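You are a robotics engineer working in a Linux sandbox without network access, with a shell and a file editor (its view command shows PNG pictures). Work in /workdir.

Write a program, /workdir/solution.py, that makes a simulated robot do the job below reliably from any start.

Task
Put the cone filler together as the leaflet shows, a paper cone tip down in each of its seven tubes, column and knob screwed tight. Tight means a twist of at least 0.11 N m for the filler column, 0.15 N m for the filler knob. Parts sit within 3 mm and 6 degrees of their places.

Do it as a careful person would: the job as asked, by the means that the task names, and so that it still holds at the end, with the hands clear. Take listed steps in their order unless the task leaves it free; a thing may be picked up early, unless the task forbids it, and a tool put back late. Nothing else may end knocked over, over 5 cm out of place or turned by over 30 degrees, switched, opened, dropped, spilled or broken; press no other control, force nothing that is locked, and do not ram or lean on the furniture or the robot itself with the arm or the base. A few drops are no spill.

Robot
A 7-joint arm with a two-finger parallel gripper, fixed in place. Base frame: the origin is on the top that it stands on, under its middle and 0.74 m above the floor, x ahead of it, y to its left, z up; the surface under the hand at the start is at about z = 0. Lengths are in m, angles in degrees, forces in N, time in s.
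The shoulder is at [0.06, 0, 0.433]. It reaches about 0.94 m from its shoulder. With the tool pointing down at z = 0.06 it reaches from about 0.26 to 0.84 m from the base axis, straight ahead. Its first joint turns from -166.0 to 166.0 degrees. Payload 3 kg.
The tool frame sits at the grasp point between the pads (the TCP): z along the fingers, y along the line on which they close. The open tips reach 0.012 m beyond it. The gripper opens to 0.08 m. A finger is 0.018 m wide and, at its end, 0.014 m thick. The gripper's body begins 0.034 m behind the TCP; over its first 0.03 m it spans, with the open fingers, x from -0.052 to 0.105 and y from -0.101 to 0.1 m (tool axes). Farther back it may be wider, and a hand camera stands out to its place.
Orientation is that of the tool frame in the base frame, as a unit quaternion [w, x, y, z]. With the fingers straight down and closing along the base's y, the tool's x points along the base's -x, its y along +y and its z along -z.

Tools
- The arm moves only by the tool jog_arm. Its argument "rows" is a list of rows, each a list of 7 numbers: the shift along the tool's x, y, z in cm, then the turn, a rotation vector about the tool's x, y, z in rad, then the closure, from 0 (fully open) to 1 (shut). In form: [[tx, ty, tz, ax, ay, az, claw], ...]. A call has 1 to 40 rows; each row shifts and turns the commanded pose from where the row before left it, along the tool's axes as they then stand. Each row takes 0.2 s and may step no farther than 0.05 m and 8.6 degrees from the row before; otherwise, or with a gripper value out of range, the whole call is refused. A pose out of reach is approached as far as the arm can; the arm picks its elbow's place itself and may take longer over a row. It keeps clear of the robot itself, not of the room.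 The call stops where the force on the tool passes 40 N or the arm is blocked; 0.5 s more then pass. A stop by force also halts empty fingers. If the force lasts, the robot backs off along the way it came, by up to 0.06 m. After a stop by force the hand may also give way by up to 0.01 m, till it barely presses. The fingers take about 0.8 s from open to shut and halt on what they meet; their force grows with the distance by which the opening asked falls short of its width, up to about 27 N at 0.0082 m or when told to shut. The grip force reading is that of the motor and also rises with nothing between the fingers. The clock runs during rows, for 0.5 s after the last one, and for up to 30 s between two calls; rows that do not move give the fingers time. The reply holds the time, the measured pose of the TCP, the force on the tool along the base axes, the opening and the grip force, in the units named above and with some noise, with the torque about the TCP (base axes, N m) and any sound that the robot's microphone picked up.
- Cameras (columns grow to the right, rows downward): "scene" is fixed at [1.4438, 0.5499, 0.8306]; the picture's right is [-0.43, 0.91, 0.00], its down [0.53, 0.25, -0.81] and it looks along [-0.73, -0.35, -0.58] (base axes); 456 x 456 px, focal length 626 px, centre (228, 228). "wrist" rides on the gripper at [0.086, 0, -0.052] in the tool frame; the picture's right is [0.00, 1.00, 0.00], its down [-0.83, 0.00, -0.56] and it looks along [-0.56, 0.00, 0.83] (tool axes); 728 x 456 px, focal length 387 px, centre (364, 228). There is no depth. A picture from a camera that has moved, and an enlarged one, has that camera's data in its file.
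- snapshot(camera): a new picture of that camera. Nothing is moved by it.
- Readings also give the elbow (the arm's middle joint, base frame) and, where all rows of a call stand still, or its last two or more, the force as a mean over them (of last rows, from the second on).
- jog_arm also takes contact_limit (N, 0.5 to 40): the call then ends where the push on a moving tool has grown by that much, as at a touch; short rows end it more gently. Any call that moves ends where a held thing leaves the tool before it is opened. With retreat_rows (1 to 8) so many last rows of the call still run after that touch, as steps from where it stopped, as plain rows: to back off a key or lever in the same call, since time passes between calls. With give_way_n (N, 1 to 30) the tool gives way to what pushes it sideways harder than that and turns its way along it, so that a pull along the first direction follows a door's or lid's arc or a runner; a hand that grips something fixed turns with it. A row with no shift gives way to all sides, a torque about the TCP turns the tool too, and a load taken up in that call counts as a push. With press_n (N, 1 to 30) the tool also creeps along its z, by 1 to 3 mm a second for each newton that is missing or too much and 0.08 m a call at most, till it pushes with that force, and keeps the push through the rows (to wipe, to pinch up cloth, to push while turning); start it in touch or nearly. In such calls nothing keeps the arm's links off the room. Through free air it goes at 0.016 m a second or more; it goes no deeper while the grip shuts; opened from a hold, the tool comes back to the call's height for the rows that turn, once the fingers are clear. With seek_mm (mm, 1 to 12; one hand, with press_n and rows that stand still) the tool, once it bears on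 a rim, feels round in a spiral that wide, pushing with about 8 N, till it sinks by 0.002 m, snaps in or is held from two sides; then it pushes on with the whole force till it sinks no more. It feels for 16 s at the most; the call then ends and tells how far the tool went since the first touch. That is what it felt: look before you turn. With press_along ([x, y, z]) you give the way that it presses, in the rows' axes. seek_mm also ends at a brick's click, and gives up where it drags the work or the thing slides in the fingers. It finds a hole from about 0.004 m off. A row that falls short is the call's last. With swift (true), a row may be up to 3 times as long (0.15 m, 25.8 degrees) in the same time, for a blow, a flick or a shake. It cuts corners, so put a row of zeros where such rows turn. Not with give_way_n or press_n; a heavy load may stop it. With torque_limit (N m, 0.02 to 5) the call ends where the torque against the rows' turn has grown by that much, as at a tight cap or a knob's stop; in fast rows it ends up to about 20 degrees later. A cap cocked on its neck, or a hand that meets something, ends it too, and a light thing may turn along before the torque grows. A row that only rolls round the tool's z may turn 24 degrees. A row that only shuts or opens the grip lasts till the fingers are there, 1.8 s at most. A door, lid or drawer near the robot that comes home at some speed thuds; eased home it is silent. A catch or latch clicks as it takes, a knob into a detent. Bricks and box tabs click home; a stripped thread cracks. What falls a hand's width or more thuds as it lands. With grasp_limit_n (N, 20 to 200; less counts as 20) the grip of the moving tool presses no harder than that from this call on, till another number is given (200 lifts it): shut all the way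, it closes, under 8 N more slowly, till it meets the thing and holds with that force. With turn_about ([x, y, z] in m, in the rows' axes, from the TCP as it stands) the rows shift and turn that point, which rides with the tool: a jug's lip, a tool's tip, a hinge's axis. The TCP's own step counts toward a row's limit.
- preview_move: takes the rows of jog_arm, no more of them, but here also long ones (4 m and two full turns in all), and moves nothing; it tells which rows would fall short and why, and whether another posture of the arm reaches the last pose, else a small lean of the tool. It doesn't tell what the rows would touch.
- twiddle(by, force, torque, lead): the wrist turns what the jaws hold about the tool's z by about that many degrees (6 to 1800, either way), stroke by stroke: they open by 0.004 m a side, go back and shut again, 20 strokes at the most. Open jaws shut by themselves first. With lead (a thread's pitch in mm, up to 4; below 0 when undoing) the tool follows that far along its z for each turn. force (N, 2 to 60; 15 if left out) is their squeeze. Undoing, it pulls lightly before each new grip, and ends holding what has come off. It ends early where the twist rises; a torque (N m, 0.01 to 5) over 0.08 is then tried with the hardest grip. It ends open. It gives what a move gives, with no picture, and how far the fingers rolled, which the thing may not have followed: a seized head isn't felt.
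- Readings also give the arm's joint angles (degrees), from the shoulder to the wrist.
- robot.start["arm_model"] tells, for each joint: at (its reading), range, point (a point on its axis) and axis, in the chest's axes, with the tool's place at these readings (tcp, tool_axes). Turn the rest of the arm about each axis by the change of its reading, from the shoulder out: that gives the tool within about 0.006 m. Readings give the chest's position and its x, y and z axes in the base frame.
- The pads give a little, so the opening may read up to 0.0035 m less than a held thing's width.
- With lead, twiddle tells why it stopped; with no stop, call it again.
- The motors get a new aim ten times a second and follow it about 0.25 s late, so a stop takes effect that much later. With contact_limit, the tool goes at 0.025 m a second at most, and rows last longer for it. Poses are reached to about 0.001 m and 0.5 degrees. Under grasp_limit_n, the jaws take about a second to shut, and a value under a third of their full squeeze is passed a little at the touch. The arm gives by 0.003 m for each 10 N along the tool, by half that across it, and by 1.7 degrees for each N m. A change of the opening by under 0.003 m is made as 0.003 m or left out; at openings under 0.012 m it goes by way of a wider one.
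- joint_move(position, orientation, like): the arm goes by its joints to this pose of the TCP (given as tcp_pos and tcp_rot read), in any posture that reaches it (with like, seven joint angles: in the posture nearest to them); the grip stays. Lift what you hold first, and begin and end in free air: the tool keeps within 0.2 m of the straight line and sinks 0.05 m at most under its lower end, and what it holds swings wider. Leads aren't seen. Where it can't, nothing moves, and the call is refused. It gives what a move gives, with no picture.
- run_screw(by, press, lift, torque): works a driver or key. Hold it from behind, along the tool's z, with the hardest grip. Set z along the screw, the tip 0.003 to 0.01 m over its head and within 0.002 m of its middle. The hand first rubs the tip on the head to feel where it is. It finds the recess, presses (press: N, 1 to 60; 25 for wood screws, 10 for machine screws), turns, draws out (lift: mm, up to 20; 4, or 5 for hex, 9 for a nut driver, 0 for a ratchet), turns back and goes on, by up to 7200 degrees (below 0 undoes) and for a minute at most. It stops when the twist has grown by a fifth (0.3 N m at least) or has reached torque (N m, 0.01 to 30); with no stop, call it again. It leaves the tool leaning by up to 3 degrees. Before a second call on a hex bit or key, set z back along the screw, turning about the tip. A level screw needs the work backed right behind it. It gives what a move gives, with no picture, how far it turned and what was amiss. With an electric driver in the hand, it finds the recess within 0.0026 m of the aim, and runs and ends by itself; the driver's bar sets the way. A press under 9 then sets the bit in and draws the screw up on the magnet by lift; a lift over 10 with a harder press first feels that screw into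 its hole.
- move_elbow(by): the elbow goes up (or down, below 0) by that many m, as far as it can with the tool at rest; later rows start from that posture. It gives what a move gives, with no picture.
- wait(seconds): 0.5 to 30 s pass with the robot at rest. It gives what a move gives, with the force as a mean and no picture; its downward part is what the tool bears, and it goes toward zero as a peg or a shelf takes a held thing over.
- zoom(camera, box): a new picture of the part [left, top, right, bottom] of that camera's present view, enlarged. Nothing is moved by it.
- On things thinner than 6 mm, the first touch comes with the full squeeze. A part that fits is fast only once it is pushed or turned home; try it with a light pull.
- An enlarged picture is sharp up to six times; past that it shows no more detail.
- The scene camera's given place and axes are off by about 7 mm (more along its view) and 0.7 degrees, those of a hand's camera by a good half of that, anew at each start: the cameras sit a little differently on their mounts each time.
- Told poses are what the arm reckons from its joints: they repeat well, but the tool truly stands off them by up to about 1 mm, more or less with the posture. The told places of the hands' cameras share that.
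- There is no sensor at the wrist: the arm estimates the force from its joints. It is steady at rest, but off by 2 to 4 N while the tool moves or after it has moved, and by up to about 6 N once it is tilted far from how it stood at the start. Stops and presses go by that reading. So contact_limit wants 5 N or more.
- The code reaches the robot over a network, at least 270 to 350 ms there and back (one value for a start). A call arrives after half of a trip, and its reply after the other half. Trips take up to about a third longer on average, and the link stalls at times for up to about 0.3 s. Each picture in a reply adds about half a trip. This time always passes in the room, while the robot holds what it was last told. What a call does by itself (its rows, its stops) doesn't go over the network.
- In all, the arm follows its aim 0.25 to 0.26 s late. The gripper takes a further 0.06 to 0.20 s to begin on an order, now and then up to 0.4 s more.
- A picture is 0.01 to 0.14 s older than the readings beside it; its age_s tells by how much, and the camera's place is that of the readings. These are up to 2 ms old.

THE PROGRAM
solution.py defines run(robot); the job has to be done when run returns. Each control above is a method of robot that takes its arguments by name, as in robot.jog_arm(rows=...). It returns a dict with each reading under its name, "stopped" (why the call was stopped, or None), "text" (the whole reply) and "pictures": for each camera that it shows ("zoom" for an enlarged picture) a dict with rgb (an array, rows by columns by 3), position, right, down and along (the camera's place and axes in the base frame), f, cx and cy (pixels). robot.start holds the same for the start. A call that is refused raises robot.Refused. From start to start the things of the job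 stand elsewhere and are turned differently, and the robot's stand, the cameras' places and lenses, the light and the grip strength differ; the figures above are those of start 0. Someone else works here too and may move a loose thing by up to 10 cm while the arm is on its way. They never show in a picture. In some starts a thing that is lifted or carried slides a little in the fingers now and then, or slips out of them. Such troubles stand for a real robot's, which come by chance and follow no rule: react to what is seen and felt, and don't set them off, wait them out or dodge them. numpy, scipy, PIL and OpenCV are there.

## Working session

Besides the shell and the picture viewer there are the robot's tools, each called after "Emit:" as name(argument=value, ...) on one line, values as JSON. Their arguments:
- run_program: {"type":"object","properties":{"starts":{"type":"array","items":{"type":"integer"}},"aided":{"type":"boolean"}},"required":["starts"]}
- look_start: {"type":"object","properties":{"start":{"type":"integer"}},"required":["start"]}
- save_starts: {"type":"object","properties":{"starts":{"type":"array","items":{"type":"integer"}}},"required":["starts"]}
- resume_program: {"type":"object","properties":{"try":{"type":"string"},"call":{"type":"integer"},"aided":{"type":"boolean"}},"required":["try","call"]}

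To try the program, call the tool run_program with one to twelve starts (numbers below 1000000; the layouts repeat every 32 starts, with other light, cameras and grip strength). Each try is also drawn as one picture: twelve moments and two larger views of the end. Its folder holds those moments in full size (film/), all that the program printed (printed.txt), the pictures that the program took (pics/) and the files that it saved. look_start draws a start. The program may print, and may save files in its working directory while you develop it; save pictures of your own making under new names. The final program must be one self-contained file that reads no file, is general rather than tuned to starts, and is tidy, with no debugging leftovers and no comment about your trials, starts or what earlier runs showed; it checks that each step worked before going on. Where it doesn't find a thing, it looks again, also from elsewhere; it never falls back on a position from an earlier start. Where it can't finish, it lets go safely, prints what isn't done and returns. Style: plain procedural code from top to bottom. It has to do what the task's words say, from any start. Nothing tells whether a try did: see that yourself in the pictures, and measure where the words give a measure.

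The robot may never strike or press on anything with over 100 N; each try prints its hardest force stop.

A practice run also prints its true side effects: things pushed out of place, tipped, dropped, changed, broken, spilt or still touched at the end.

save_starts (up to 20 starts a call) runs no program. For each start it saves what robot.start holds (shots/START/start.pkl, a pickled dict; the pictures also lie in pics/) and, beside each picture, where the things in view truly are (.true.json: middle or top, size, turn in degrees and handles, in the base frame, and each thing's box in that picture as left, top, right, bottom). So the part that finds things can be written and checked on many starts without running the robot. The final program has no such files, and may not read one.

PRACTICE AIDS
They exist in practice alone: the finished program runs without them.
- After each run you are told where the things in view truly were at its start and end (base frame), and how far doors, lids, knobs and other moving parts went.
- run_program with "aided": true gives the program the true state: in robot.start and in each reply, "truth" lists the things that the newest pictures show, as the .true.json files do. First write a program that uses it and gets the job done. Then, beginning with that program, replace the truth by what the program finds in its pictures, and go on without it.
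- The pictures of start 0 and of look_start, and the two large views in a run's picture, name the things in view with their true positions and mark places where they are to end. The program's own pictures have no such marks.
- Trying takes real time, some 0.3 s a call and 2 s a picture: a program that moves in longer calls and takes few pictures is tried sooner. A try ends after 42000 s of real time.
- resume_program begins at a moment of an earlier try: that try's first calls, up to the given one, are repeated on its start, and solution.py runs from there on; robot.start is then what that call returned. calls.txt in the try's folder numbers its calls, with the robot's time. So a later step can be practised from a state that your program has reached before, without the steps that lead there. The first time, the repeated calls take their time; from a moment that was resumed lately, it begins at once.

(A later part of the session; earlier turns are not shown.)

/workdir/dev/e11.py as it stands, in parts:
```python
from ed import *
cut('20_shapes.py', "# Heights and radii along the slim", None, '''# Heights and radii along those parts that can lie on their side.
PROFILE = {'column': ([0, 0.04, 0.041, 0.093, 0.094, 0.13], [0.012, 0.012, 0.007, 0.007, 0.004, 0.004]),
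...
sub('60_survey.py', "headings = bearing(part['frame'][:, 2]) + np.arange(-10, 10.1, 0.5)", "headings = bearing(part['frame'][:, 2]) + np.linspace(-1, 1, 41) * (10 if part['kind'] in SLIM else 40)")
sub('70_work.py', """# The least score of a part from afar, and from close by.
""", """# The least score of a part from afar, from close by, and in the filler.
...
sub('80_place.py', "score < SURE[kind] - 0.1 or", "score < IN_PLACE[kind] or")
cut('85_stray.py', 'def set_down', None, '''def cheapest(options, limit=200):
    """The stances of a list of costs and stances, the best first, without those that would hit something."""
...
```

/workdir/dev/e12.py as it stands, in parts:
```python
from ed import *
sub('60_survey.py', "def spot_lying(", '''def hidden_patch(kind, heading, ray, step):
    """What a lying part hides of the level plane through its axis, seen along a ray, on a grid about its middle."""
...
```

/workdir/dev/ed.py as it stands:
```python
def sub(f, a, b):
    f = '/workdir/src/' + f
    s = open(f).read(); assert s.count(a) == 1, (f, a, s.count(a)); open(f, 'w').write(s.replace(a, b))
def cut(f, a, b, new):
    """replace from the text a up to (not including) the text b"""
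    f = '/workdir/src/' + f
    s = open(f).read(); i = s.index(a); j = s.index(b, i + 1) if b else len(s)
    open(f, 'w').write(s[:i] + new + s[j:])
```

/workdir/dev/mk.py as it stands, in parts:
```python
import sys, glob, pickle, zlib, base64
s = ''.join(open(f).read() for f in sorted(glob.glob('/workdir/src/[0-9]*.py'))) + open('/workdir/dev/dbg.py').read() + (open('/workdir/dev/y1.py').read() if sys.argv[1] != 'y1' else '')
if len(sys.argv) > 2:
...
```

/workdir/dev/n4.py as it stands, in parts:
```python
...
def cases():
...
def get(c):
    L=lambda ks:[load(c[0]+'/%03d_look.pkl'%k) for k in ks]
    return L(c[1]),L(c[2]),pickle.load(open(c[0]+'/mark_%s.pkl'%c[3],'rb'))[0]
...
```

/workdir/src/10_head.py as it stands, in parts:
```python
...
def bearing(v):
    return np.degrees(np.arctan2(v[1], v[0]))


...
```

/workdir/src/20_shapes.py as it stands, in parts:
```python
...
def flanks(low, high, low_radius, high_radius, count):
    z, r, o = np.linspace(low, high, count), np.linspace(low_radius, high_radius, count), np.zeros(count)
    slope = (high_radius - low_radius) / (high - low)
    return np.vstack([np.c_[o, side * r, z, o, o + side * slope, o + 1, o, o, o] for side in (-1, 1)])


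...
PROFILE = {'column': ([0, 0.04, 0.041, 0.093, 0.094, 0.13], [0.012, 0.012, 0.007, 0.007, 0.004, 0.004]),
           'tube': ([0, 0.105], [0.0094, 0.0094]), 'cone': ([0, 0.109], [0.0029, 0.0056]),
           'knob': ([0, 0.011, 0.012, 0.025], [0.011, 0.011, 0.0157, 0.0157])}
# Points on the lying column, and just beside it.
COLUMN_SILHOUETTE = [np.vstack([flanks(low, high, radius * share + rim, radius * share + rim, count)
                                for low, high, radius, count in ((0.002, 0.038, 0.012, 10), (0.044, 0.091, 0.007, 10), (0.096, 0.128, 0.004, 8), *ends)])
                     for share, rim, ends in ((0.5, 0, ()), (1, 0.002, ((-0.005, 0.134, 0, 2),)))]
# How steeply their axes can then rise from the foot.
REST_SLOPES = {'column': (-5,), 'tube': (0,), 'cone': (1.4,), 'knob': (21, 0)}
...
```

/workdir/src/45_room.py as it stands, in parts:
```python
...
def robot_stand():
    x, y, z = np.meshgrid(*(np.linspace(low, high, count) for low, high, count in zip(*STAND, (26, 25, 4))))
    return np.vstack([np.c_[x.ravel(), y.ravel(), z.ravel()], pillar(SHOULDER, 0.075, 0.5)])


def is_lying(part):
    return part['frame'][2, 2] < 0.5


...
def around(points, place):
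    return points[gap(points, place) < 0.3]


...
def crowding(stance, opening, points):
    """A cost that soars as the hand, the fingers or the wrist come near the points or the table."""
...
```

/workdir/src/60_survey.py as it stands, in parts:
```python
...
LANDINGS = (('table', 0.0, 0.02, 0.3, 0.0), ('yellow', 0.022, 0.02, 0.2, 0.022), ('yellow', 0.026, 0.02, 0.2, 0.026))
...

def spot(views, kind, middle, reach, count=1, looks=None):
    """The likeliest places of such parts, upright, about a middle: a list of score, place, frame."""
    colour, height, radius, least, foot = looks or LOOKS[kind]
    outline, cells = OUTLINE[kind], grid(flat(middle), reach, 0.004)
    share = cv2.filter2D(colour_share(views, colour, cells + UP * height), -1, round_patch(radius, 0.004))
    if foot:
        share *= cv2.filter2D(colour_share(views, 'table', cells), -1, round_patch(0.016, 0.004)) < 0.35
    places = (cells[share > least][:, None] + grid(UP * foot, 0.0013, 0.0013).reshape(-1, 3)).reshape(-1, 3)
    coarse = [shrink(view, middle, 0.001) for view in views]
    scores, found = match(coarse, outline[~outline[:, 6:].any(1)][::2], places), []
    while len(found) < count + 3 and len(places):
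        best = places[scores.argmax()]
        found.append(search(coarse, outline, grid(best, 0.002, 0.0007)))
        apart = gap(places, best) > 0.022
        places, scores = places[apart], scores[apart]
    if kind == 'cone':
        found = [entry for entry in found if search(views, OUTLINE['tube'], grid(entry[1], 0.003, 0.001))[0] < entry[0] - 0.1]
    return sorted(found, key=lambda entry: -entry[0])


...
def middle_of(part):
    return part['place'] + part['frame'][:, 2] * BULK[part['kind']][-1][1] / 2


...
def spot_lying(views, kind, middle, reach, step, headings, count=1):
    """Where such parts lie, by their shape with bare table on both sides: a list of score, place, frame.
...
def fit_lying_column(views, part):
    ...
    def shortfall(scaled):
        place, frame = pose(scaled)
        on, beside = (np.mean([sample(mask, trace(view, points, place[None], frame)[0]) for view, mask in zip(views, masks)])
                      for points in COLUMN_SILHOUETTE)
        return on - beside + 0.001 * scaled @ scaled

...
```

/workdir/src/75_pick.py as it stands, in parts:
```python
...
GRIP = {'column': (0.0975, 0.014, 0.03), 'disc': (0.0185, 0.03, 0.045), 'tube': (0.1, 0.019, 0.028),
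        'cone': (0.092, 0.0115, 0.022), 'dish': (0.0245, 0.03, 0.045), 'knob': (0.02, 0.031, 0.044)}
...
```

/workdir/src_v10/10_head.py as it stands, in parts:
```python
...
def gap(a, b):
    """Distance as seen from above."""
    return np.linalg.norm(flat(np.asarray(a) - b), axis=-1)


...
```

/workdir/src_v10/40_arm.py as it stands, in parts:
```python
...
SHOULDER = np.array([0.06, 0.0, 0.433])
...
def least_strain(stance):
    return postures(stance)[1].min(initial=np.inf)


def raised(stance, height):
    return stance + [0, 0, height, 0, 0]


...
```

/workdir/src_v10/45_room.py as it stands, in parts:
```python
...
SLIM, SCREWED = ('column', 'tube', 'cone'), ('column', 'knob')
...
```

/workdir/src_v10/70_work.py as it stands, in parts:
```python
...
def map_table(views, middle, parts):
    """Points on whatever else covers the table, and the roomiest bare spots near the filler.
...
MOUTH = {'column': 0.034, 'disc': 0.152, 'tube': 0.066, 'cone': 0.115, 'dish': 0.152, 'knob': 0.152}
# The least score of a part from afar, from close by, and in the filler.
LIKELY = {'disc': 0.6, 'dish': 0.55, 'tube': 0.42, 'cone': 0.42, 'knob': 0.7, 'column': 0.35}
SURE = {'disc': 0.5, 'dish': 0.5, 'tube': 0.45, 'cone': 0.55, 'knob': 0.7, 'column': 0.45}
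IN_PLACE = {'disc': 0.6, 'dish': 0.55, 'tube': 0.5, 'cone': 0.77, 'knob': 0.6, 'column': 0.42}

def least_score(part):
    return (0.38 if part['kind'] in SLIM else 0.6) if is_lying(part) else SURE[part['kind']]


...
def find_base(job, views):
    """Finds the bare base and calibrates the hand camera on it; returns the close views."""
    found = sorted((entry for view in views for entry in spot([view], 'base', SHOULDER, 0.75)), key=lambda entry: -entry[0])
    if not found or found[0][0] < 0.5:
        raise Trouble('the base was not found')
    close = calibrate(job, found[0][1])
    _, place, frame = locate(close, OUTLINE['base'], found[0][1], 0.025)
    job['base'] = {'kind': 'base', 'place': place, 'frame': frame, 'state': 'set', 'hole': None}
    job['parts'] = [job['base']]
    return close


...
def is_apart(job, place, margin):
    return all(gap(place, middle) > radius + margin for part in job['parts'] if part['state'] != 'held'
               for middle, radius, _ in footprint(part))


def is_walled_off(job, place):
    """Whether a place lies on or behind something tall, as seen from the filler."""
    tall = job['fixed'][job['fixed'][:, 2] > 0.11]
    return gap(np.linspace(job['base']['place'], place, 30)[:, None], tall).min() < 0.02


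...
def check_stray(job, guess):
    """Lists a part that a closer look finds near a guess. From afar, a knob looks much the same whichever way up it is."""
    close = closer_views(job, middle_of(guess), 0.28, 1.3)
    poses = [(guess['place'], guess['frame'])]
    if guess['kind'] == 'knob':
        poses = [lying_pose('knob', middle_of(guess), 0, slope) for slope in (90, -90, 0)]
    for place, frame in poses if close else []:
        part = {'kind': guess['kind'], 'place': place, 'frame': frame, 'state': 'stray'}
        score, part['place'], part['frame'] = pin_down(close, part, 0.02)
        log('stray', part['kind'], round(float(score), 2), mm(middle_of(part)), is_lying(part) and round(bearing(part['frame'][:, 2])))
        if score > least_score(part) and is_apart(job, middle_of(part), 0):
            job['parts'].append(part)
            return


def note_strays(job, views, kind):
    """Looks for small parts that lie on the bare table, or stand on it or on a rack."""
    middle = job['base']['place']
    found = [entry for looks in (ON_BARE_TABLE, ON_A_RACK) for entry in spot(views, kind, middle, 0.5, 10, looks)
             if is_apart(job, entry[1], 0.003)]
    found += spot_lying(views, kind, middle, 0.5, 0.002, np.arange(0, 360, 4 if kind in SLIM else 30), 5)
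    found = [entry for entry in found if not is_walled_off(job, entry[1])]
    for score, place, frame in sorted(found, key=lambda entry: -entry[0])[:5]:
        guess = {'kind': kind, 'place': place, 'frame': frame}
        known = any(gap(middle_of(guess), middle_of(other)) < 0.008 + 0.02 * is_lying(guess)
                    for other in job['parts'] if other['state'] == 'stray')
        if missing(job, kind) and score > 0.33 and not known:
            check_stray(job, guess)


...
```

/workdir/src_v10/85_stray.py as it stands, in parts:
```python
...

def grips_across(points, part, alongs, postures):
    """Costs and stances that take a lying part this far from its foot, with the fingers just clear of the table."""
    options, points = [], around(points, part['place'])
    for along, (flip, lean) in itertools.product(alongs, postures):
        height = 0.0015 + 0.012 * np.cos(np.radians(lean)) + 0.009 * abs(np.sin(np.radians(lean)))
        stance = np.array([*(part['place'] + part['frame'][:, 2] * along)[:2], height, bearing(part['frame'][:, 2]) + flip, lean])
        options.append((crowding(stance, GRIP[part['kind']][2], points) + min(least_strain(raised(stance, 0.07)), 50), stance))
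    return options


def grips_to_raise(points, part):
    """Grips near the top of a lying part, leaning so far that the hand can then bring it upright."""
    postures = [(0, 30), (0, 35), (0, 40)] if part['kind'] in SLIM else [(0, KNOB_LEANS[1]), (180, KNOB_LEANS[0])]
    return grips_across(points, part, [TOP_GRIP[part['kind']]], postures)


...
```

```bash
cd /workdir/dev; cat > /tmp/p.py <<'EOF'
import sys; sys.path.insert(0, '/workdir/dev')
from ed import *
cut('20_shapes.py', "# Points on the lying column, and just beside it.", "# How steeply their axes", """# Points on the lying column, and points just beside it and beyond its ends.
COLUMN_STEPS = ((0.002, 0.038, 0.012, 10), (0.044, 0.091, 0.007, 10), (0.096, 0.128, 0.004, 8))
ON_COLUMN = np.vstack([flanks(low, high, r / 2, r / 2, count) for low, high, r, count in COLUMN_STEPS])
BY_COLUMN = np.vstack([flanks(low, high, r + 0.002, r + 0.002, count) for low, high, r, count in (*COLUMN_STEPS, (-0.005, 0.134, 0, 2))])
""")
sub('60_survey.py', "for points in COLUMN_SILHOUETTE)", "for points in (ON_COLUMN, BY_COLUMN))")
sub('70_work.py', """    return (0.38 if part['kind'] in SLIM else 0.6) if is_lying(part) else SURE[part['kind']]
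""", """    return (LYING if is_lying(part) else SURE)[part['kind']]
""")
sub('70_work.py', "# The least score of a part from afar, from close by, and in the filler.\n", "# The least score of a part from afar, from close by, on its side, and in the filler.\n")
sub('70_work.py', "IN_PLACE = {", "LYING = {'tube': 0.38, 'cone': 0.38, 'knob': 0.6, 'column': 0.55}\nIN_PLACE = {")
sub('70_work.py', "[:, None], tall).min() < 0.02", "[:, None], tall).min() < 0.05")
sub('70_work.py', "        if score > least_score(part) and is_apart(job, middle_of(part), 0):", "        if score > least_score(part) and (part['kind'] == 'column' or is_apart(job, middle_of(part), 0)):")
cut('70_work.py', "def note_strays(job, views, kind):", "        guess = {'kind': kind", '''def note_strays(job, views, kind):
    """Looks for small parts that stand or lie where they fell. Only the column is told apart on top of another part."""
    middle = job['base']['place']
    standing = [entry for looks in LANDINGS for entry in spot(views, kind, middle, 0.5, 10, looks)
                if kind == 'column' or is_apart(job, entry[1], 0.003)]
    lying = spot_lying(views, kind, middle, 0.5, 0.002, np.arange(0, 360, 4 if kind in SLIM else 30), 12)
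    standing, lying = (best_first(entry for entry in found if not is_walled_off(job, entry[1])) for found in (standing, lying))
    for score, place, frame in best_first(standing[:3] + lying[:3]):
''')
sub('70_work.py', "    found = sorted((entry for view in views for entry in spot([view], 'base', SHOULDER, 0.75)), key=lambda entry: -entry[0])", "    found = best_first(entry for view in views for entry in spot([view], 'base', SHOULDER, 0.75))")
sub('60_survey.py', "    return sorted(found, key=lambda entry: -entry[0])\n", "    return best_first(found)\n")
sub('60_survey.py', "def spot(views, kind,", '''def best_first(found):
    return sorted(found, key=lambda entry: -entry[0])


def spot(views, kind,''')
cut('85_stray.py', "def grips_across(", "def grips_to_raise", '''def grips_across(points, part, alongs, postures):
    """Costs and stances that take a lying part this far from its foot, with the fingers just above its underside."""
    options, points = [], around(points, part['place'])
    for along, (flip, lean) in itertools.product(alongs, postures):
        x, y, z = part['place'] + part['frame'][:, 2] * along
        underside = max(0.0, z - np.interp(along, *PROFILE[part['kind']]))
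        height = underside + 0.0015 + 0.012 * np.cos(np.radians(lean)) + 0.009 * abs(np.sin(np.radians(lean)))
        stance = np.array([x, y, height, bearing(part['frame'][:, 2]) + flip, lean])
        options.append((crowding(stance, GRIP[part['kind']][2], points) + min(least_strain(raised(stance, 0.07)), 50), stance))
    return options


''')
EOF
python3 /tmp/p.py; grep -n "lying_pose\|REST_SLOPES" ../src/*.py | cut -c1-170; cat > n9.py <<'EOF'
from n4 import *
for c in cases():
    far,close,job=get(c); job['parts']=[p for p in job['parts'] if p['kind']!='column']; job.setdefault('setbacks',1)
    clutter,_=map_table(far,job['base']['place'],job['parts']); job['fixed']=np.vstack([clutter,robot_stand()])
    got=[]
    import lib
    lib.check_stray=lambda job,g: got.append(g)
    note_strays(job,far,'column')
    print(c[0][-7:],' | '.join(('L' if is_lying(g) else 'U')+str(np.round(middle_of(g)*1000).astype(int).tolist()) for g in got),flush=True)
EOF
export OMP_NUM_THREADS=1 OPENBLAS_NUM_THREADS=1; time python3 n9.py
```

```text
../src/20_shapes.py:67:REST_SLOPES = {'column': (-5,), 'tube': (0,), 'cone': (1.4,), 'knob': (21, 0)}
../src/60_survey.py:104:def lying_pose(kind, middle, heading, slope):
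../src/60_survey.py:118:    size, (place, frame) = round(0.08 / step), lying_pose(kind, np.zeros(3), heading, slope)
../src/60_survey.py:135:    for heading, slope in itertools.product(headings, REST_SLOPES[kind]):
../src/60_survey.py:145:        poses = [lying_pose(kind, cells[k], *(angles[k] + [flip, 0])) for flip in ((0,) if kind in SCREWED else (0, 180))]
../src/60_survey.py:185:        return score, *lying_pose('knob', place, bearing(place - SHOULDER), -89)
../src/70_work.py:204:        poses = [lying_pose('knob', middle_of(guess), 0, slope) for slope in (90, -90, 0)]
start32 L[456, 87, 10] | L[640, -137, 10] | L[538, -153, 10] | U[761, 167, 87]
start33 L[171, -559, 10] | L[-111, -473, 10] | L[-103, -569, 10]
start35 L[229, 180, 10] | L[325, 180, 10] | L[431, 182, 10] | U[478, -135, 65]
start38 L[303, -208, 10] | L[291, 76, 10] | L[491, 78, 10]
start42 U[532, 111, 87] | U[532, 110, 91] | L[454, -112, 10] | L[510, -114, 10] | L[332, -108, 10] | U[740, 144, 87]
start44 U[404, -219, 65] | L[105, -163, 10] | L[657, 53, 10] | L[401, 73, 10]
start48 L[325, -93, 10] | L[179, -187, 10] | L[435, 201, 10]
start49 L[214, 482, 10] | L[488, 302, 10] | L[442, 266, 10] | U[456, 642, 87] | U[455, 640, 91] | U[468, 634, 65]
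start51 U[396, 252, 87] | U[396, 252, 91] | L[241, -87, 10] | L[303, 443, 10] | L[217, -29, 10] | U[297, 72, 87]
start52 L[237, -104, 10] | L[461, 24, 10] | L[331, 444, 10] | U[281, 18, 87]
start53 U[432, 284, 87] | L[528, 68, 10] | U[432, 283, 91] | L[606, 142, 10] | L[680, 208, 10]
start72 L[208, -522, 10] | L[-132, -368, 10] | L[234, -302, 10] | U[218, -524, 65]
start19 U[391, 257, 87] | U[391, 257, 91] | L[239, -91, 10] | L[303, 443, 10] | L[215, -29, 10]
real	2m13.257s
user	2m15.790s
sys	0m2.279s
```

```bash
cd /workdir/dev; cat > n9.py <<'EOF'
from n4 import *
for c in cases():
    far,close,job=get(c); job['parts']=[p for p in job['parts'] if p['kind']!='column']
    clutter,_=map_table(far,job['base']['place'],job['parts'])
    F=spot_lying(far,'column',job['base']['place'],0.5,0.002,np.arange(0,360,4),7)
    print(c[0][-7:],' | '.join('%.2f '%e[0]+' '.join('%3.0f'%(gap(clutter[clutter[:,2]>z],p).min()*1000) for p in (e[1],e[1]+e[2][:,2]*0.065) for z in (0.11,0.05)) for e in F),flush=True)
EOF
export OMP_NUM_THREADS=1 OPENBLAS_NUM_THREADS=1; time python3 n9.py
```

```text
start32 0.61 364 334 303 273 | 0.45  48  19  79  54 | 0.44  78  51  52  24 | 0.42  55  25  59  30 | 0.42  45  23  52  34 | 0.40 157 127 102  77 | 0.39  57  34  48  28
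start33 0.57 269 239 332 302 | 0.45  37  17  65  37 | 0.40  59  43  50  20 | 0.40  42  32  14  10 | 0.40  75  45  61  34 | 0.40  63  35  42  22 | 0.39  44  15  53  39
start35 0.46  54  22  42  25 | 0.45  77  48  52  22 | 0.44  56  26  63  28 | 0.43  48  17  82  52 | 0.39  62  31  61  27 | 0.39  49  39  44  24 | 0.39  62  46  60  30
start38 0.70 297 267 261 230 | 0.46  64  44  54  25 | 0.45  54  28  64  36 | 0.41  49  19  70  50 | 0.41  64  46  52  22 | 0.39 137 112 196 166 | 0.39  52  22  57  42
start42 0.47  42  30  66  47 | 0.41  56  26  64  44 | 0.40  66  48  58  28 | 0.39  53  34  50  30 | 0.38  52  22  59  42 | 0.37   3   3  24   4 | 0.36  56  39  56  26
start44 0.47  41  20  81  48 | 0.43  22   4  78  46 | 0.43  88  53 139 103 | 0.41  78  47  47  26 | 0.41  68  38  65  36 | 0.41  49  19  61  48 | 0.40  60  50  54  24
start48 0.57 401 118 337 183 | 0.49 460 255 433 217 | 0.47  53  25  52  23 | 0.43  42  27  46  26 | 0.40  73  55  46  20 | 0.40  56  33  57  30 | 0.40 498 153 450 122
start49 0.51 206 175 255 224 | 0.42  44  13  80  51 | 0.41  50  25  52  30 | 0.39  53  32  58  34 | 0.36  37  17  39  22 | 0.36   5   5  34  30 | 0.34 279 248 228 196
start51 0.52  93  85 119  98 | 0.44  55  31  81  52 | 0.42 152 124 179 157 | 0.40  92  72 132 108 | 0.38 131 109  99  87 | 0.38  76  46  60  28 | 0.38  47  19  76  56
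start52 0.48 104  86 123 104 | 0.47 281 243 269 227 | 0.42  51  26  67  44 | 0.41 148 128 181 160 | 0.39 267 225 272 233 | 0.39  74  45  57  30 | 0.39  51  26  65  34
start53 0.41  48  21  74  47 | 0.40  55  30  65  34 | 0.39  74  47  52  25 | 0.38  55  26  53  34 | 0.36  59  28  58  32 | 0.33   4   4  16   2 | 0.33  60  29 124  93
start72 0.60 445  55 388 113 | 0.40  58  43  70  34 | 0.38 458 231 417 205 | 0.37  33  10  64  37 | 0.37  54  24  61  43 | 0.37  74  39  56  35 | 0.36  48  18  64  50
start19 0.49  62  55  93  68 | 0.45  55  31  75  45 | 0.42 121 102 159 133 | 0.40 112  84  69  54 | 0.40  47  19  78  58 | 0.40  71  42  62  30 | 0.39  76  54  51  23
real	0m33.383s
user	0m33.375s
sys	0m0.172s
```

```bash
cd /workdir; ls src dev; wc -l src/*.py; cat src/10_head.py src/20_shapes.py
```

```text
dev:
c1.py
c2.py
c3.py
c4.py
c5.py
cg.py
dbg.py
e.py
e1.py
e10.py
e11.py
e12.py
e2.py
e3.py
e4.py
e5.py
e6.py
e7.py
e8.py
e9.py
ed.py
g1.py
g2.py
g3.py
g4.py
g5.py
g6.py
g7.py
g8.py
g9.py
geo.py
h1.py
h2.py
h3.py
h4.py
h5.py
h6.py
h7.py
j1.py
j2.py
j3.py
j4.py
k1.py
k2.py
k3.py
k4.py
kin.py
l1.py
l2.py
l3.py
l4.py
l5.py
l6.py
l7.py
lg.sh
lib.py
m1.py
mk.py
mont.py
n1.py
n2.py
n3.py
n4.py
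n5.py
n6.py
n7.py
n8.py
n9.py
p1.py
s1.py
s2.py
s3.py
sh.sh
st.py
t.py
t1.py
t2.py
t3.py
t4.py
t5.py
t6.py
t7.py
t8.py
tr.py
v.py
v2.py
x1.py
x10.py
x11.py
x12.py
x13.py
x14.py
x15.py
x16.py
x17.py
x18.py
x19.py
x2.py
x20.py
x21.py
x3.py
x4.py
x5.py
x6.py
x7.py
x8.py
x9.py
xlib.py
y1.py
y2.py
y3.py
y4.py
y5.py
y6.py
z1.py

src:
10_head.py
20_shapes.py
30_vision.py
40_arm.py
45_room.py
50_motion.py
60_survey.py
70_work.py
75_pick.py
80_place.py
85_stray.py
90_run.py
   46 src/10_head.py
   70 src/20_shapes.py
  156 src/30_vision.py
  120 src/40_arm.py
  102 src/45_room.py
  169 src/50_motion.py
  189 src/60_survey.py
  275 src/70_work.py
  173 src/75_pick.py
  209 src/80_place.py
  122 src/85_stray.py
   95 src/90_run.py
 1726 total
"""Puts the cone filler together: column, guide disc, tubes, cones, dish, knob."""
import contextlib
import itertools

import cv2
import numpy as np
from scipy import ndimage
from scipy.optimize import least_squares, minimize
from scipy.spatial.transform import Rotation

UP = np.array([0.0, 0.0, 1.0])
LEVEL = np.eye(3)


class Trouble(Exception):
    """A step did not work out."""


def unit(v):
    return v / np.maximum(np.linalg.norm(v, axis=-1, keepdims=True), 1e-12)


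def turn(vector):
    return Rotation.from_rotvec(vector).as_matrix()


def spin(degrees):
    return turn(UP * np.radians(degrees))


def flat(v):
    return np.asarray(v) * [1, 1, 0]


def gap(a, b):
    """Distance as seen from above."""
    return np.linalg.norm(flat(np.asarray(a) - b), axis=-1)


def bearing(v):
    return np.degrees(np.arctan2(v[1], v[0]))


def wrap(degrees, period=360.0):
    return (degrees + period / 2) % period - period / 2


# ---------------------------------------------------------------- the parts' shapes
# Every part is round. Its origin is the middle of its foot and its z is its axis. An outline is
# a table of edge points: place and tangent in a frame whose x faces the camera, and the offset
# of the hole that the point belongs to.

RING, PITCH = 0.043, 360 / 7
HOLES = np.array([spin(PITCH * k) @ [RING, 0, 0] for k in range(7)])
BASE_TOP = 0.022


def circle(z, radius, count, arc=(0, 360), offset=(0, 0, 0)):
    a = np.radians(arc[0] + (np.arange(count) + 0.5) / count * (arc[1] - arc[0]))
    c, s, o = np.cos(a), np.sin(a), np.zeros(count)
    return np.c_[radius * c, radius * s, o + z, -s, c, o, np.tile(offset, (count, 1))]


def holes(z, radius, count, arc=(0, 360)):
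    return np.vstack([circle(z, radius, count, arc, hole) for hole in HOLES])


def flanks(low, high, low_radius, high_radius, count):
    z, r, o = np.linspace(low, high, count), np.linspace(low_radius, high_radius, count), np.zeros(count)
    slope = (high_radius - low_radius) / (high - low)
    return np.vstack([np.c_[o, side * r, z, o, o + side * slope, o + 1, o, o, o] for side in (-1, 1)])


OUTLINE = {
    'base': np.vstack([circle(0.0208, 0.075, 40), holes(BASE_TOP, 0.0116, 12), holes(0.0202, 0.0101, 12)]),
    'disc': np.vstack([circle(0.004, 0.062, 24, (90, 270)), circle(0.0, 0.062, 16, (-80, 80)),
                       holes(0.0027, 0.0103, 6, (-75, 75)), holes(0.0, 0.0103, 6, (105, 255)),
                       circle(0.022, 0.0074, 12)]),
    'dish': np.vstack([circle(0.02, 0.0645, 24), circle(0.02, 0.06, 24), circle(0.026, 0.0043, 16),
                       circle(0.026, 0.015, 16), holes(0.010, 0.0091, 8), holes(0.008, 0.0071, 8)]),
    'knob': np.vstack([circle(0.023, 0.0157, 30, (70, 290)), circle(0.025, 0.0137, 20),
                       circle(0.0, 0.011, 6, (-40, 40))]),
    'column': np.vstack([circle(0.13, 0.003, 12), circle(0.1288, 0.004, 8, (90, 270)),
                         flanks(0.099, 0.126, 0.004, 0.004, 8), flanks(0.045, 0.089, 0.007, 0.007, 12),
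                         circle(0.093, 0.007, 8, (-70, 70)), circle(0.0942, 0.0058, 8, (-70, 70)),
                         circle(0.04, 0.0114, 10, (-100, 100)), circle(0.04, 0.007, 6, (-70, 70))]),
    'tube': np.vstack([circle(0.105, 0.0097, 28), circle(0.105, 0.0076, 12), circle(0.104, 0.0066, 12),
                       flanks(0.06, 0.1, 0.0097, 0.0097, 6)]),
    'cone': np.vstack([circle(0.109, 0.0055, 28), flanks(0.06, 0.103, 0.0046, 0.0059, 8)]),
}
# In the hand, slim parts show their whole length, with the floor of a tube and the filter of a cone.
HELD_OUTLINE = {
    **OUTLINE,
    'column': np.vstack([OUTLINE['column'], flanks(0.004, 0.036, 0.0119, 0.0119, 5),
                         circle(0.0, 0.0118, 10, (-70, 70)), circle(0.0115, 0.0118, 8, (-60, 60))]),
    'tube': np.vstack([circle(0.105, 0.0096, 28), circle(0.105, 0.0075, 20), flanks(0.012, 0.07, 0.0093, 0.0093, 7),
                       circle(0.001, 0.0094, 16, (-70, 70)), circle(0.0097, 0.0093, 8, (-45, 45))]),
    'cone': np.vstack([circle(0.109, 0.0056, 32), flanks(0.003, 0.08, 0.0029, 0.0053, 12),
                       circle(0.0, 0.0029, 12, (-70, 70)), circle(0.026, 0.0037, 12, (-70, 70))]),
}
# A leaning hand also sees the near side of the knob that it holds.
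KNOB_ASLANT = np.vstack([OUTLINE['knob'], circle(0.0115, 0.0157, 12, (25, 65)), circle(0.0115, 0.0157, 12, (-65, -25)),
                         circle(0.023, 0.0157, 8, (-50, 50)), circle(0.0, 0.011, 6, (-40, 40))])
# Heights and radii along those parts that can lie on their side.
PROFILE = {'column': ([0, 0.04, 0.041, 0.093, 0.094, 0.13], [0.012, 0.012, 0.007, 0.007, 0.004, 0.004]),
           'tube': ([0, 0.105], [0.0094, 0.0094]), 'cone': ([0, 0.109], [0.0029, 0.0056]),
           'knob': ([0, 0.011, 0.012, 0.025], [0.011, 0.011, 0.0157, 0.0157])}
# Points on the lying column, and points just beside it and beyond its ends.
COLUMN_STEPS = ((0.002, 0.038, 0.012, 10), (0.044, 0.091, 0.007, 10), (0.096, 0.128, 0.004, 8))
ON_COLUMN = np.vstack([flanks(low, high, r / 2, r / 2, count) for low, high, r, count in COLUMN_STEPS])
BY_COLUMN = np.vstack([flanks(low, high, r + 0.002, r + 0.002, count) for low, high, r, count in (*COLUMN_STEPS, (-0.005, 0.134, 0, 2))])
# How steeply their axes can then rise from the foot.
REST_SLOPES = {'column': (-5,), 'tube': (0,), 'cone': (1.4,), 'knob': (21, 0)}
KNOB_ON_ITS_HEAD = np.vstack([circle(0.002, 0.0157, 16, (-75, 75)), circle(0.013, 0.0157, 10, (70, 130)),
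                              circle(0.013, 0.0157, 10, (230, 290)), circle(0.025, 0.011, 24), circle(0.025, 0.005, 12)])
```

```bash
cd /workdir; cat src/30_vision.py src/40_arm.py src/45_room.py
```

```text
# ---------------------------------------------------------------- pictures

def make_view(picture, eye, axes, blind=()):
    """A picture with its camera and a field that holds the direction of its edges.

    blind lists clouds of points: what lies behind them in the picture is left out.
    """
    smooth = cv2.GaussianBlur(np.sqrt(picture['rgb'].astype(np.float32) + 4), (0, 0), 0.9)
    gx, gy = cv2.Sobel(smooth, cv2.CV_32F, 1, 0) / 8, cv2.Sobel(smooth, cv2.CV_32F, 0, 1) / 8
    xx, yy, xy = (gx * gx).sum(2), (gy * gy).sum(2), (gx * gy).sum(2)
    grain = float(np.sqrt(np.percentile(xx + yy, 40)))
    field = np.dstack([xx - yy, 2 * xy]) / (xx + yy + (0.08 + 2.5 * grain) ** 2)[..., None]
    view = {'rgb': picture['rgb'], 'smooth': smooth, 'field': field.astype(np.float32), 'grain': grain,
            'eye': eye, 'axes': axes, 'f': picture['f'], 'cx': picture['cx'], 'cy': picture['cy'],
            'blind': blind, 'clear': np.pad(np.ones(np.array(xx.shape) - 4, np.float32), 2)}
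    for cloud in blind:
        cv2.fillConvexPoly(view['clear'], cv2.convexHull(np.clip(project(view, cloud), -9000, 9000).astype(np.int32)), 0)
    return view


def told_axes(picture):
    return Rotation.from_matrix(np.array([picture['right'], picture['down'], picture['along']]).T).as_matrix()


def project(view, points):
    local = (points - view['eye']) @ view['axes']
    return local[..., :2] / np.maximum(local[..., 2:], 1e-3) * view['f'] + [view['cx'] - 0.5, view['cy'] - 0.5]


def sample(image, pixels):
    pixels = np.clip(pixels, -10, 10000).astype(np.float32)
    return cv2.remap(image, pixels[..., 0], pixels[..., 1], cv2.INTER_LINEAR, borderMode=cv2.BORDER_REPLICATE)


def inside(view, pixels):
    return sample(view['clear'], pixels).reshape(pixels.shape[:-1]) > 0.99


def trace(view, outline, places, frame):
    """Pixels and edge normals of an outline, for the part standing at each of these places."""
    axis = frame[:, 2]
    front = view['eye'] - places
    front = front - np.outer(front @ axis, axis)
    facing = np.stack([unit(front), np.cross(axis, unit(front)), np.broadcast_to(axis, front.shape)], 1)
    sine = np.minimum(abs(outline[:, 1] * outline[:, 5]) / (np.linalg.norm(front, axis=1)[:, None] + 1e-9), 0.6)
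    widened = outline[:, :3] * np.stack([1 + 0 * sine, (1 - sine ** 2) ** -0.5, 1 + 0 * sine], -1)
    points = places[:, None] + widened @ facing + outline[:, 6:] @ frame.T
    pixels = project(view, points)
    tangents = unit(project(view, points + outline[:, 3:6] @ facing * 1e-4) - pixels)
    return pixels, tangents[..., ::-1] * [1, -1]


def match(views, outline, places, frame=LEVEL):
    """How well the pictures' edges agree with the outline at each place: about 0 (not) to 1."""
    places = np.atleast_2d(places)
    total, weight = np.zeros(len(places)), np.zeros(len(places))
    for view in views:
        for first in range(0, len(places), 4000):
            batch = slice(first, first + 4000)
            pixels, n = trace(view, outline, places[batch], frame)
            field, seen = sample(view['field'], pixels), inside(view, pixels)
            agree = field[..., 0] * (n[..., 0] ** 2 - n[..., 1] ** 2) + field[..., 1] * 2 * n[..., 0] * n[..., 1]
            total[batch] += (agree * seen).mean(1)
            weight[batch] += seen.mean(1)
    return total / np.maximum(weight, 0.6 * len(views))


def grid(middle, reach, step):
    ticks = np.arange(-round(reach / step), round(reach / step) + 1) * step
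    x, y = np.meshgrid(ticks, ticks, indexing='ij')
    return np.stack([x, y, 0 * x], -1) + middle


def search(views, outline, places, frame=LEVEL):
    """The best of these places, with the best turn of a ring of holes: score, place, frame."""
    places, in_hole = places.reshape(-1, 3), outline[:, 6:].any(1)
    best = (-1.0, places[0], frame)
    if in_hole.any():
        places = places[np.argsort(-match(views, outline[~in_hole], places, frame))[:60]]
    for angle in np.arange(0, PITCH, PITCH / 17) if in_hole.any() else [0]:
        scores = match(views, outline, places, frame @ spin(angle))
        if scores.max() > best[0]:
            best = (scores.max(), places[scores.argmax()], frame @ spin(angle))
    return best


def nearest_edges(view, pixels, normals, reach):
    """For each pixel, the strongest edge nearby along its normal, and whether there is one."""
    steps = np.arange(-reach - 1, reach + 1.01, 0.5)
    profile = sample(view['smooth'], pixels[:, None] + normals[:, None] * steps[:, None])
    slope, steps = np.linalg.norm(profile[:, 2:] - profile[:, :-2], axis=2), steps[1:-1]
    slope = ndimage.gaussian_filter1d(slope, 1.0, axis=1, mode='nearest')
    middle = slope[:, 1:-1]
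    peak = (middle >= slope[:, :-2]) & (middle > slope[:, 2:]) & (middle > 0.05 + 1.5 * view['grain'])
    merit = np.where(peak, np.sqrt(middle) * np.exp(-(steps[1:-1] / reach) ** 2), 0)
    rows, k = np.arange(len(pixels)), merit.argmax(1) + 1
    a, b, c = slope[rows, k - 1], slope[rows, k], slope[rows, k + 1]
    shift = steps[k] + np.clip(0.25 * (a - c) / np.minimum(a - 2 * b + c, -1e-6), -0.25, 0.25)
    return pixels + normals * shift[:, None], (merit.max(1) > 0) & inside(view, pixels)


def fit_edges(scene, guess, spread, reaches=(4, 2.5, 1.5, 1.5)):
    """Adjusts numbers until the outlines that scene(numbers) lists lie on the pictures' edges.

    scene gives (view, outline, place, frame) entries; spread is how far off each guess may be.
    Returns the numbers and the share of the outlines' points that found their edge.
    """
    guess, spread = np.array(guess, float), np.array(spread, float)

    def traces(scaled):
        return [(view, *(part[0] for part in trace(view, outline, place[None], frame)))
                for view, outline, place, frame in scene(guess + scaled * spread)]

    def misses(scaled):
        return np.concatenate([((pixels - edge) * normals).sum(1)[found] for (_, pixels, _), (normals, edge, found)
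                               in zip(traces(scaled), targets)])

    def tempered(scaled):
        miss = misses(scaled) * 3 / reach
        return np.r_[np.sign(miss) * np.sqrt(np.log1p(miss ** 2)) * reach / 3, scaled * 0.5]

    scaled = np.zeros(len(guess))
    for reach in reaches:
        targets = [(normals, *nearest_edges(view, pixels, normals, reach)) for view, pixels, normals in traces(scaled)]
        scaled = least_squares(tempered, scaled, max_nfev=12).x
    shown = sum(inside(view, pixels).sum() for view, pixels, _ in traces(scaled))
    return guess + scaled * spread, (abs(misses(scaled)) < 1.0).sum() / max(shown, 1)


def refine(views, outline, place, frame=LEVEL, height_spread=3e-4):
    """A part's place and its turn about the upright, from a near guess: share of edges found, place, frame."""
    numbers, share = fit_edges(lambda v: [(view, outline, v[:3], spin(v[3]) @ frame) for view in views],
                               [*place, 0], [0.003, 0.003, height_spread, 3])
    return share, numbers[:3], spin(numbers[3]) @ frame


def shrink(view, place, grain):
    """The view reduced so that a pixel spans about this length at the place."""
    scale = np.linalg.norm(place - view['eye']) / view['f'] / grain
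    if scale > 0.85:
        return view
    rgb = cv2.resize(view['rgb'], None, fx=scale, fy=scale, interpolation=cv2.INTER_AREA)
    lens = {name: view[name] * scale for name in ('f', 'cx', 'cy')}
    return make_view({'rgb': rgb, **lens}, view['eye'], view['axes'], view['blind'])


def locate(views, outline, guess, reach, height_spread=3e-4):
    """Finds an upright part within reach of a guess: score, place, frame."""
    grain = 0.001 if abs(outline[:, :2]).max() > 0.03 else 0.0005
    coarse = [shrink(view, guess + UP * outline[:, 2].max(), grain) for view in views]
    _, place, frame = search(coarse, outline, grid(guess, reach, 1.5 * grain))
    _, place, frame = refine(coarse, outline, place, frame, height_spread)
    _, place, frame = refine(views, outline, place, frame, height_spread)
    return match(coarse, outline, place, frame)[0], place, frame


# ---------------------------------------------------------------- the arm
# A stance is [x, y, z, heading, lean]: the hand camera faces the heading, and a lean turns the
# hand about the jaws' line so that the camera rises.

SHOULDER = np.array([0.06, 0.0, 0.433])
UPPER_ARM, ELBOW, FOREARM, WRIST, HAND = 0.316, 0.0825, 0.384, 0.088, 0.207
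JOINT_RANGE = np.array([[-164, 164], [-99, 99], [-164, 164], [6, 174], [-164, 164], [-33, 179], [-209, 119]])
CAMERA_PLACE = np.array([0.086, 0.0, -0.052])
CAMERA_AXES = turn([0, np.radians(-34.25), 0]) @ spin(90)


def tip(degrees):
    return turn([0, np.radians(degrees), 0])


def tool_axes(stance):
    return spin(stance[3]) @ tip(180 + stance[4])


def stance_of(place, axes):
    return np.array([*place, bearing(axes[:, 1]) - 90, np.degrees(np.arctan2(axes[2, 0], -axes[2, 2]))])


def forward(q):
    """The tool's place and axes at these joint angles."""
    upper = spin(q[0]) @ tip(q[1]) @ spin(q[2])
    fore = upper @ tip(q[3])
    hand = fore @ spin(q[4]) @ tip(q[5])
    place = SHOULDER + upper @ [ELBOW, 0, UPPER_ARM] + fore @ [-ELBOW, 0, FOREARM] + hand @ [-WRIST, 0, HAND]
    return place, hand @ spin(q[6])


def postures(stance):
    """The joint angles that reach a stance, and how awkward each set of them is."""
    def dot(a, b):
        return (a * b).sum(-1)

    def angle(axis, a, b):
        return np.arctan2(dot(axis, np.cross(a, b)), dot(a, b))

    x, y, z = tool_axes(stance).T
    q7, bend, side = (a.ravel() for a in np.meshgrid(np.radians(np.arange(-204, 115, 3)), [-1, 1], [-1, 1]))
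    offset = np.outer(np.sin(q7), y) - np.outer(np.cos(q7), x)
    wrist = stance[:3] - HAND * z - WRIST * offset - SHOULDER
    first, second = np.hypot(UPPER_ARM, ELBOW), np.hypot(FOREARM, ELBOW)
    with np.errstate(invalid='ignore'):
        q4 = np.arccos((dot(wrist, wrist) - first ** 2 - second ** 2) / (2 * first * second))
        q4 += np.arctan2(ELBOW, UPPER_ARM) + np.arctan2(ELBOW, FOREARM)
        along = UPPER_ARM * np.cos(q4) + ELBOW * np.sin(q4) + FOREARM
        q6 = np.arctan2(dot(wrist, offset), wrist @ z) + bend * np.arccos(along / np.hypot(wrist @ z, dot(wrist, offset)))
        fore = np.outer(np.cos(q6), z) + np.sin(q6)[:, None] * offset
        hinge = unit(np.cross(wrist, fore))
        upper = np.cos(q4)[:, None] * fore - np.sin(q4)[:, None] * np.cross(hinge, fore)
        q1 = np.arctan2(side * upper[:, 1], side * upper[:, 0])
        q3 = angle(upper, np.c_[-np.sin(q1), np.cos(q1), 0 * q1], hinge)
        q5 = angle(fore, hinge, np.cross(offset, z))
        q = np.degrees(np.c_[q1, side * np.arccos(upper[:, 2]), q3, q4, q5, q6, q7])
    room = np.minimum(q - JOINT_RANGE[:, 0], JOINT_RANGE[:, 1] - q)
    fine = (room > 1.5).all(1) & (gap(wrist, 0) > 0.15) & (upper[:, 2] > 0.02)
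    strain = ((hinge[:, 2] / 0.5) ** 2 + (q[:, 2] / 90) ** 2 + (q[:, 4] / 55) ** 2 + np.exp(-room / 4).sum(1) * 3
              + np.exp((34 - q[:, 3]) / 6) + np.exp((q[:, 3] - 167) / 2.5) + np.exp((0.17 - gap(wrist, 0)) / 0.015))
    return q[fine], strain[fine]


def least_strain(stance):
    return postures(stance)[1].min(initial=np.inf)


def raised(stance, height):
    return stance + [0, 0, height, 0, 0]


def descents(stance, depth):
    """The postures at a stance, and how awkwardly the arm sinks by a depth from each: left to itself, it moves its joints least."""
    q, cost = postures(stance)
    now, count = q, round(depth / 0.02)
    for sunk in np.linspace(0, depth, count + 1)[1:]:
        after, strain = postures(raised(stance, -sunk))
        if len(after):
            jumps = (((after[:, None] - now) / 15) ** 2).sum(2)
            now, cost = after[jumps.argmin(0)], cost + jumps.min(0) + strain[jumps.argmin(0)] / count
    return q, cost


def route(stances, start, depth):
    """The smoothest run of postures through stances, fit to sink on from the last: its cost, and the joint angles."""
    layers = [(np.array([start], float), np.zeros(1)), *map(postures, stances[1:-1]), descents(stances[-1], depth)]
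    if not all(len(q) for q, _ in layers):
        return np.inf, None
    cost, links = layers[0][1], []
    for (before, _), (after, strain) in zip(layers, layers[1:]):
        total = cost + (((after[:, None] - before) / 20) ** 2).sum(2)
        links.append(total.argmin(1))
        cost = total.min(1) + (strain + (after[:, 2] / 45) ** 2) * (3 if after is layers[-1][0] else 0.3)
    chosen = [cost.argmin()]
    for link in links[::-1]:
        chosen.append(link[chosen[-1]])
    return cost.min(), np.array([q[k] for (q, _), k in zip(layers, chosen[::-1])])


def between(a, b):
    count = max(1, int(np.ceil(max(np.linalg.norm((b - a)[:3]) / 0.04, abs(b - a)[3:].max() / 15))))
    return list(np.linspace(a, b, count + 1)[1:])


def way_up(stance, height):
    """Stances that lead straight up, and toward easier reach only where the arm needs it."""
    path = [np.array(stance, float)]
    while path[-1][2] < height - 0.005:
        step = path[-1].copy()
        step[2] = min(height, step[2] + 0.03)
        outward = flat(step[:3] - SHOULDER)
        allowed = max(4, least_strain(path[-1]) - 0.5)
        for _ in range(8):
            if least_strain(step) <= allowed:
                break
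            step[:3] += 0.01 * unit(outward) * np.sign(0.5 - np.linalg.norm(outward))
        path.append(step)
    return path


# ---------------------------------------------------------------- room for the hand

# Radius and height of the cylinders that make up each part, and of the holder round a slim one.
BULK = {'base': [(0.075, BASE_TOP), (0.004, 0.034)], 'disc': [(0.062, 0.004), (0.015, 0.022)],
        'dish': [(0.0645, 0.02), (0.015, 0.026)], 'knob': [(0.016, 0.025)],
        'column': [(0.012, 0.04), (0.007, 0.093), (0.004, 0.13)], 'tube': [(0.0095, 0.105)], 'cone': [(0.006, 0.109)]}
HOLDER = (0.04, 0.028)
# Opposite corners of the plate that the robot stands on.
STAND = np.array([[-0.2, -0.14, -0.02], [0.15, 0.196, 0.1]])
SLIM, SCREWED = ('column', 'tube', 'cone'), ('column', 'knob')
# Boxes in the tool's frame, as least and most x, y (mirrored) and z.
HAND_BOXES = np.array([[[-0.024, 0, -0.05], [0.024, 0.102, -0.034]], [[-0.033, 0, -0.11], [0.033, 0.102, -0.045]],
                       [[-0.053, 0, -0.11], [0, 0.024, -0.034]], [[0, 0, -0.11], [0.11, 0.065, -0.036]],
                       [[-0.06, 0, -0.26], [0.06, 0.06, -0.1]]])
FINGER_BOXES = np.array([[[-0.009, 0, -0.004], [0.009, 0.015, 0.012]], [[-0.0105, 0, -0.034], [0.0105, 0.026, -0.004]]])


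def pillar(place, radius, top):
    """Points on an upright cylinder that reaches from the table to a height."""
    rings = [(z, radius) for z in np.arange(top, 0, -0.012)] + [(top, r) for r in np.arange(radius - 0.012, 0, -0.012)]
    return np.vstack([circle(z, r, max(8, int(r * 700)))[:, :3] for z, r in rings]) + flat(place)


def robot_stand():
    x, y, z = np.meshgrid(*(np.linspace(low, high, count) for low, high, count in zip(*STAND, (26, 25, 4))))
    return np.vstack([np.c_[x.ravel(), y.ravel(), z.ravel()], pillar(SHOULDER, 0.075, 0.5)])


def is_lying(part):
    return part['frame'][2, 2] < 0.5


def footprint(part):
    """The upright cylinders that take in a part: middle, radius and top of each."""
    bulk = BULK[part['kind']]
    if is_lying(part):
        spine = part['place'] + np.outer(np.arange(0.005, bulk[-1][1], 0.01), part['frame'][:, 2])
        return [(point, bulk[0][0], point[2] + bulk[0][0]) for point in spine]
    return [(part['place'], radius, part['place'][2] + height) for radius, height in bulk]


def holder(part):
    """The cylinder that takes in the rack round a part, if it stands in one."""
    return [(part['place'], *HOLDER)] if part['kind'] in SLIM and part['state'] == 'loose' else []


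def obstacles(job, but=()):
    """Points on all that stands about, but for some parts."""
    cylinders = [cylinder for part in job['parts'] for cylinder in holder(part)]
    for part in job['parts']:
        if part['state'] != 'held' and not any(part is other for other in but):
            cylinders += footprint(part)
    return np.vstack([job['fixed'], *(pillar(*cylinder) for cylinder in cylinders)])


def around(points, place):
    return points[gap(points, place) < 0.3]


def box_gap(points, boxes):
    beyond = np.maximum(boxes[:, None, 0] - points, points - boxes[:, None, 1])
    return (np.linalg.norm(np.maximum(beyond, 0), axis=2) + np.minimum(beyond.max(2), 0)).min(initial=1.0)


def hand_room(place, axes, opening, points):
    """How far the hand's body, and how far the fingers, are from the points and the table."""
    local = (points - place) @ axes
    local[:, 1] = abs(local[:, 1])
    lowest = place[2] + (HAND_BOXES * axes[2]).min(1).sum(1).min()
    return min(box_gap(local, HAND_BOXES), lowest), box_gap(local, FINGER_BOXES + [0, opening / 2, 0])


def crowding(stance, opening, points):
    """A cost that soars as the hand, the fingers or the wrist come near the points or the table."""
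    q, strain = postures(stance)
    if not len(q):
        return np.inf
    axes, roll = tool_axes(stance), np.radians(q[strain.argmin(), 6])
    wrist = stance[:3] + axes @ [WRIST * np.cos(roll), -WRIST * np.sin(roll), -HAND]
    hand, fingers = hand_room(stance[:3], axes, opening, points)
    hand = min(hand, wrist[2] - 0.075, np.linalg.norm(points - wrist, axis=1).min(initial=1.0) - 0.075)
    return strain.min() + sum(3 * np.exp(-room / 0.012) + 30 * np.exp(-room / 0.002) for room in (hand, fingers))


def leeway(job, place, axes, points):
    """How far the hand at a pose, with what it holds, is from the points."""
    points = points[np.linalg.norm(points - place, axis=1) < 0.25]
    room = min(hand_room(place, axes, job['reply']['gripper_width'], points))
    if job['held']:
        foot, frame = held_pose(job, (place, axes))
        local, bulk = (points - foot) @ frame, BULK[job['held']['kind']]
        beyond = np.maximum([gap(local, 0) - bulk[0][0], np.maximum(-local[:, 2], local[:, 2] - bulk[-1][1])], 0)
        room = min(room, np.hypot(*beyond).min(initial=1.0))
    return room


def held_pose(job, tool=None):
    """Place and frame of the part in the hand."""
    place, axes = tool or (job['place'], job['axes'])
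    return place + axes @ job['held']['offset'], axes @ job['held']['turn']
```

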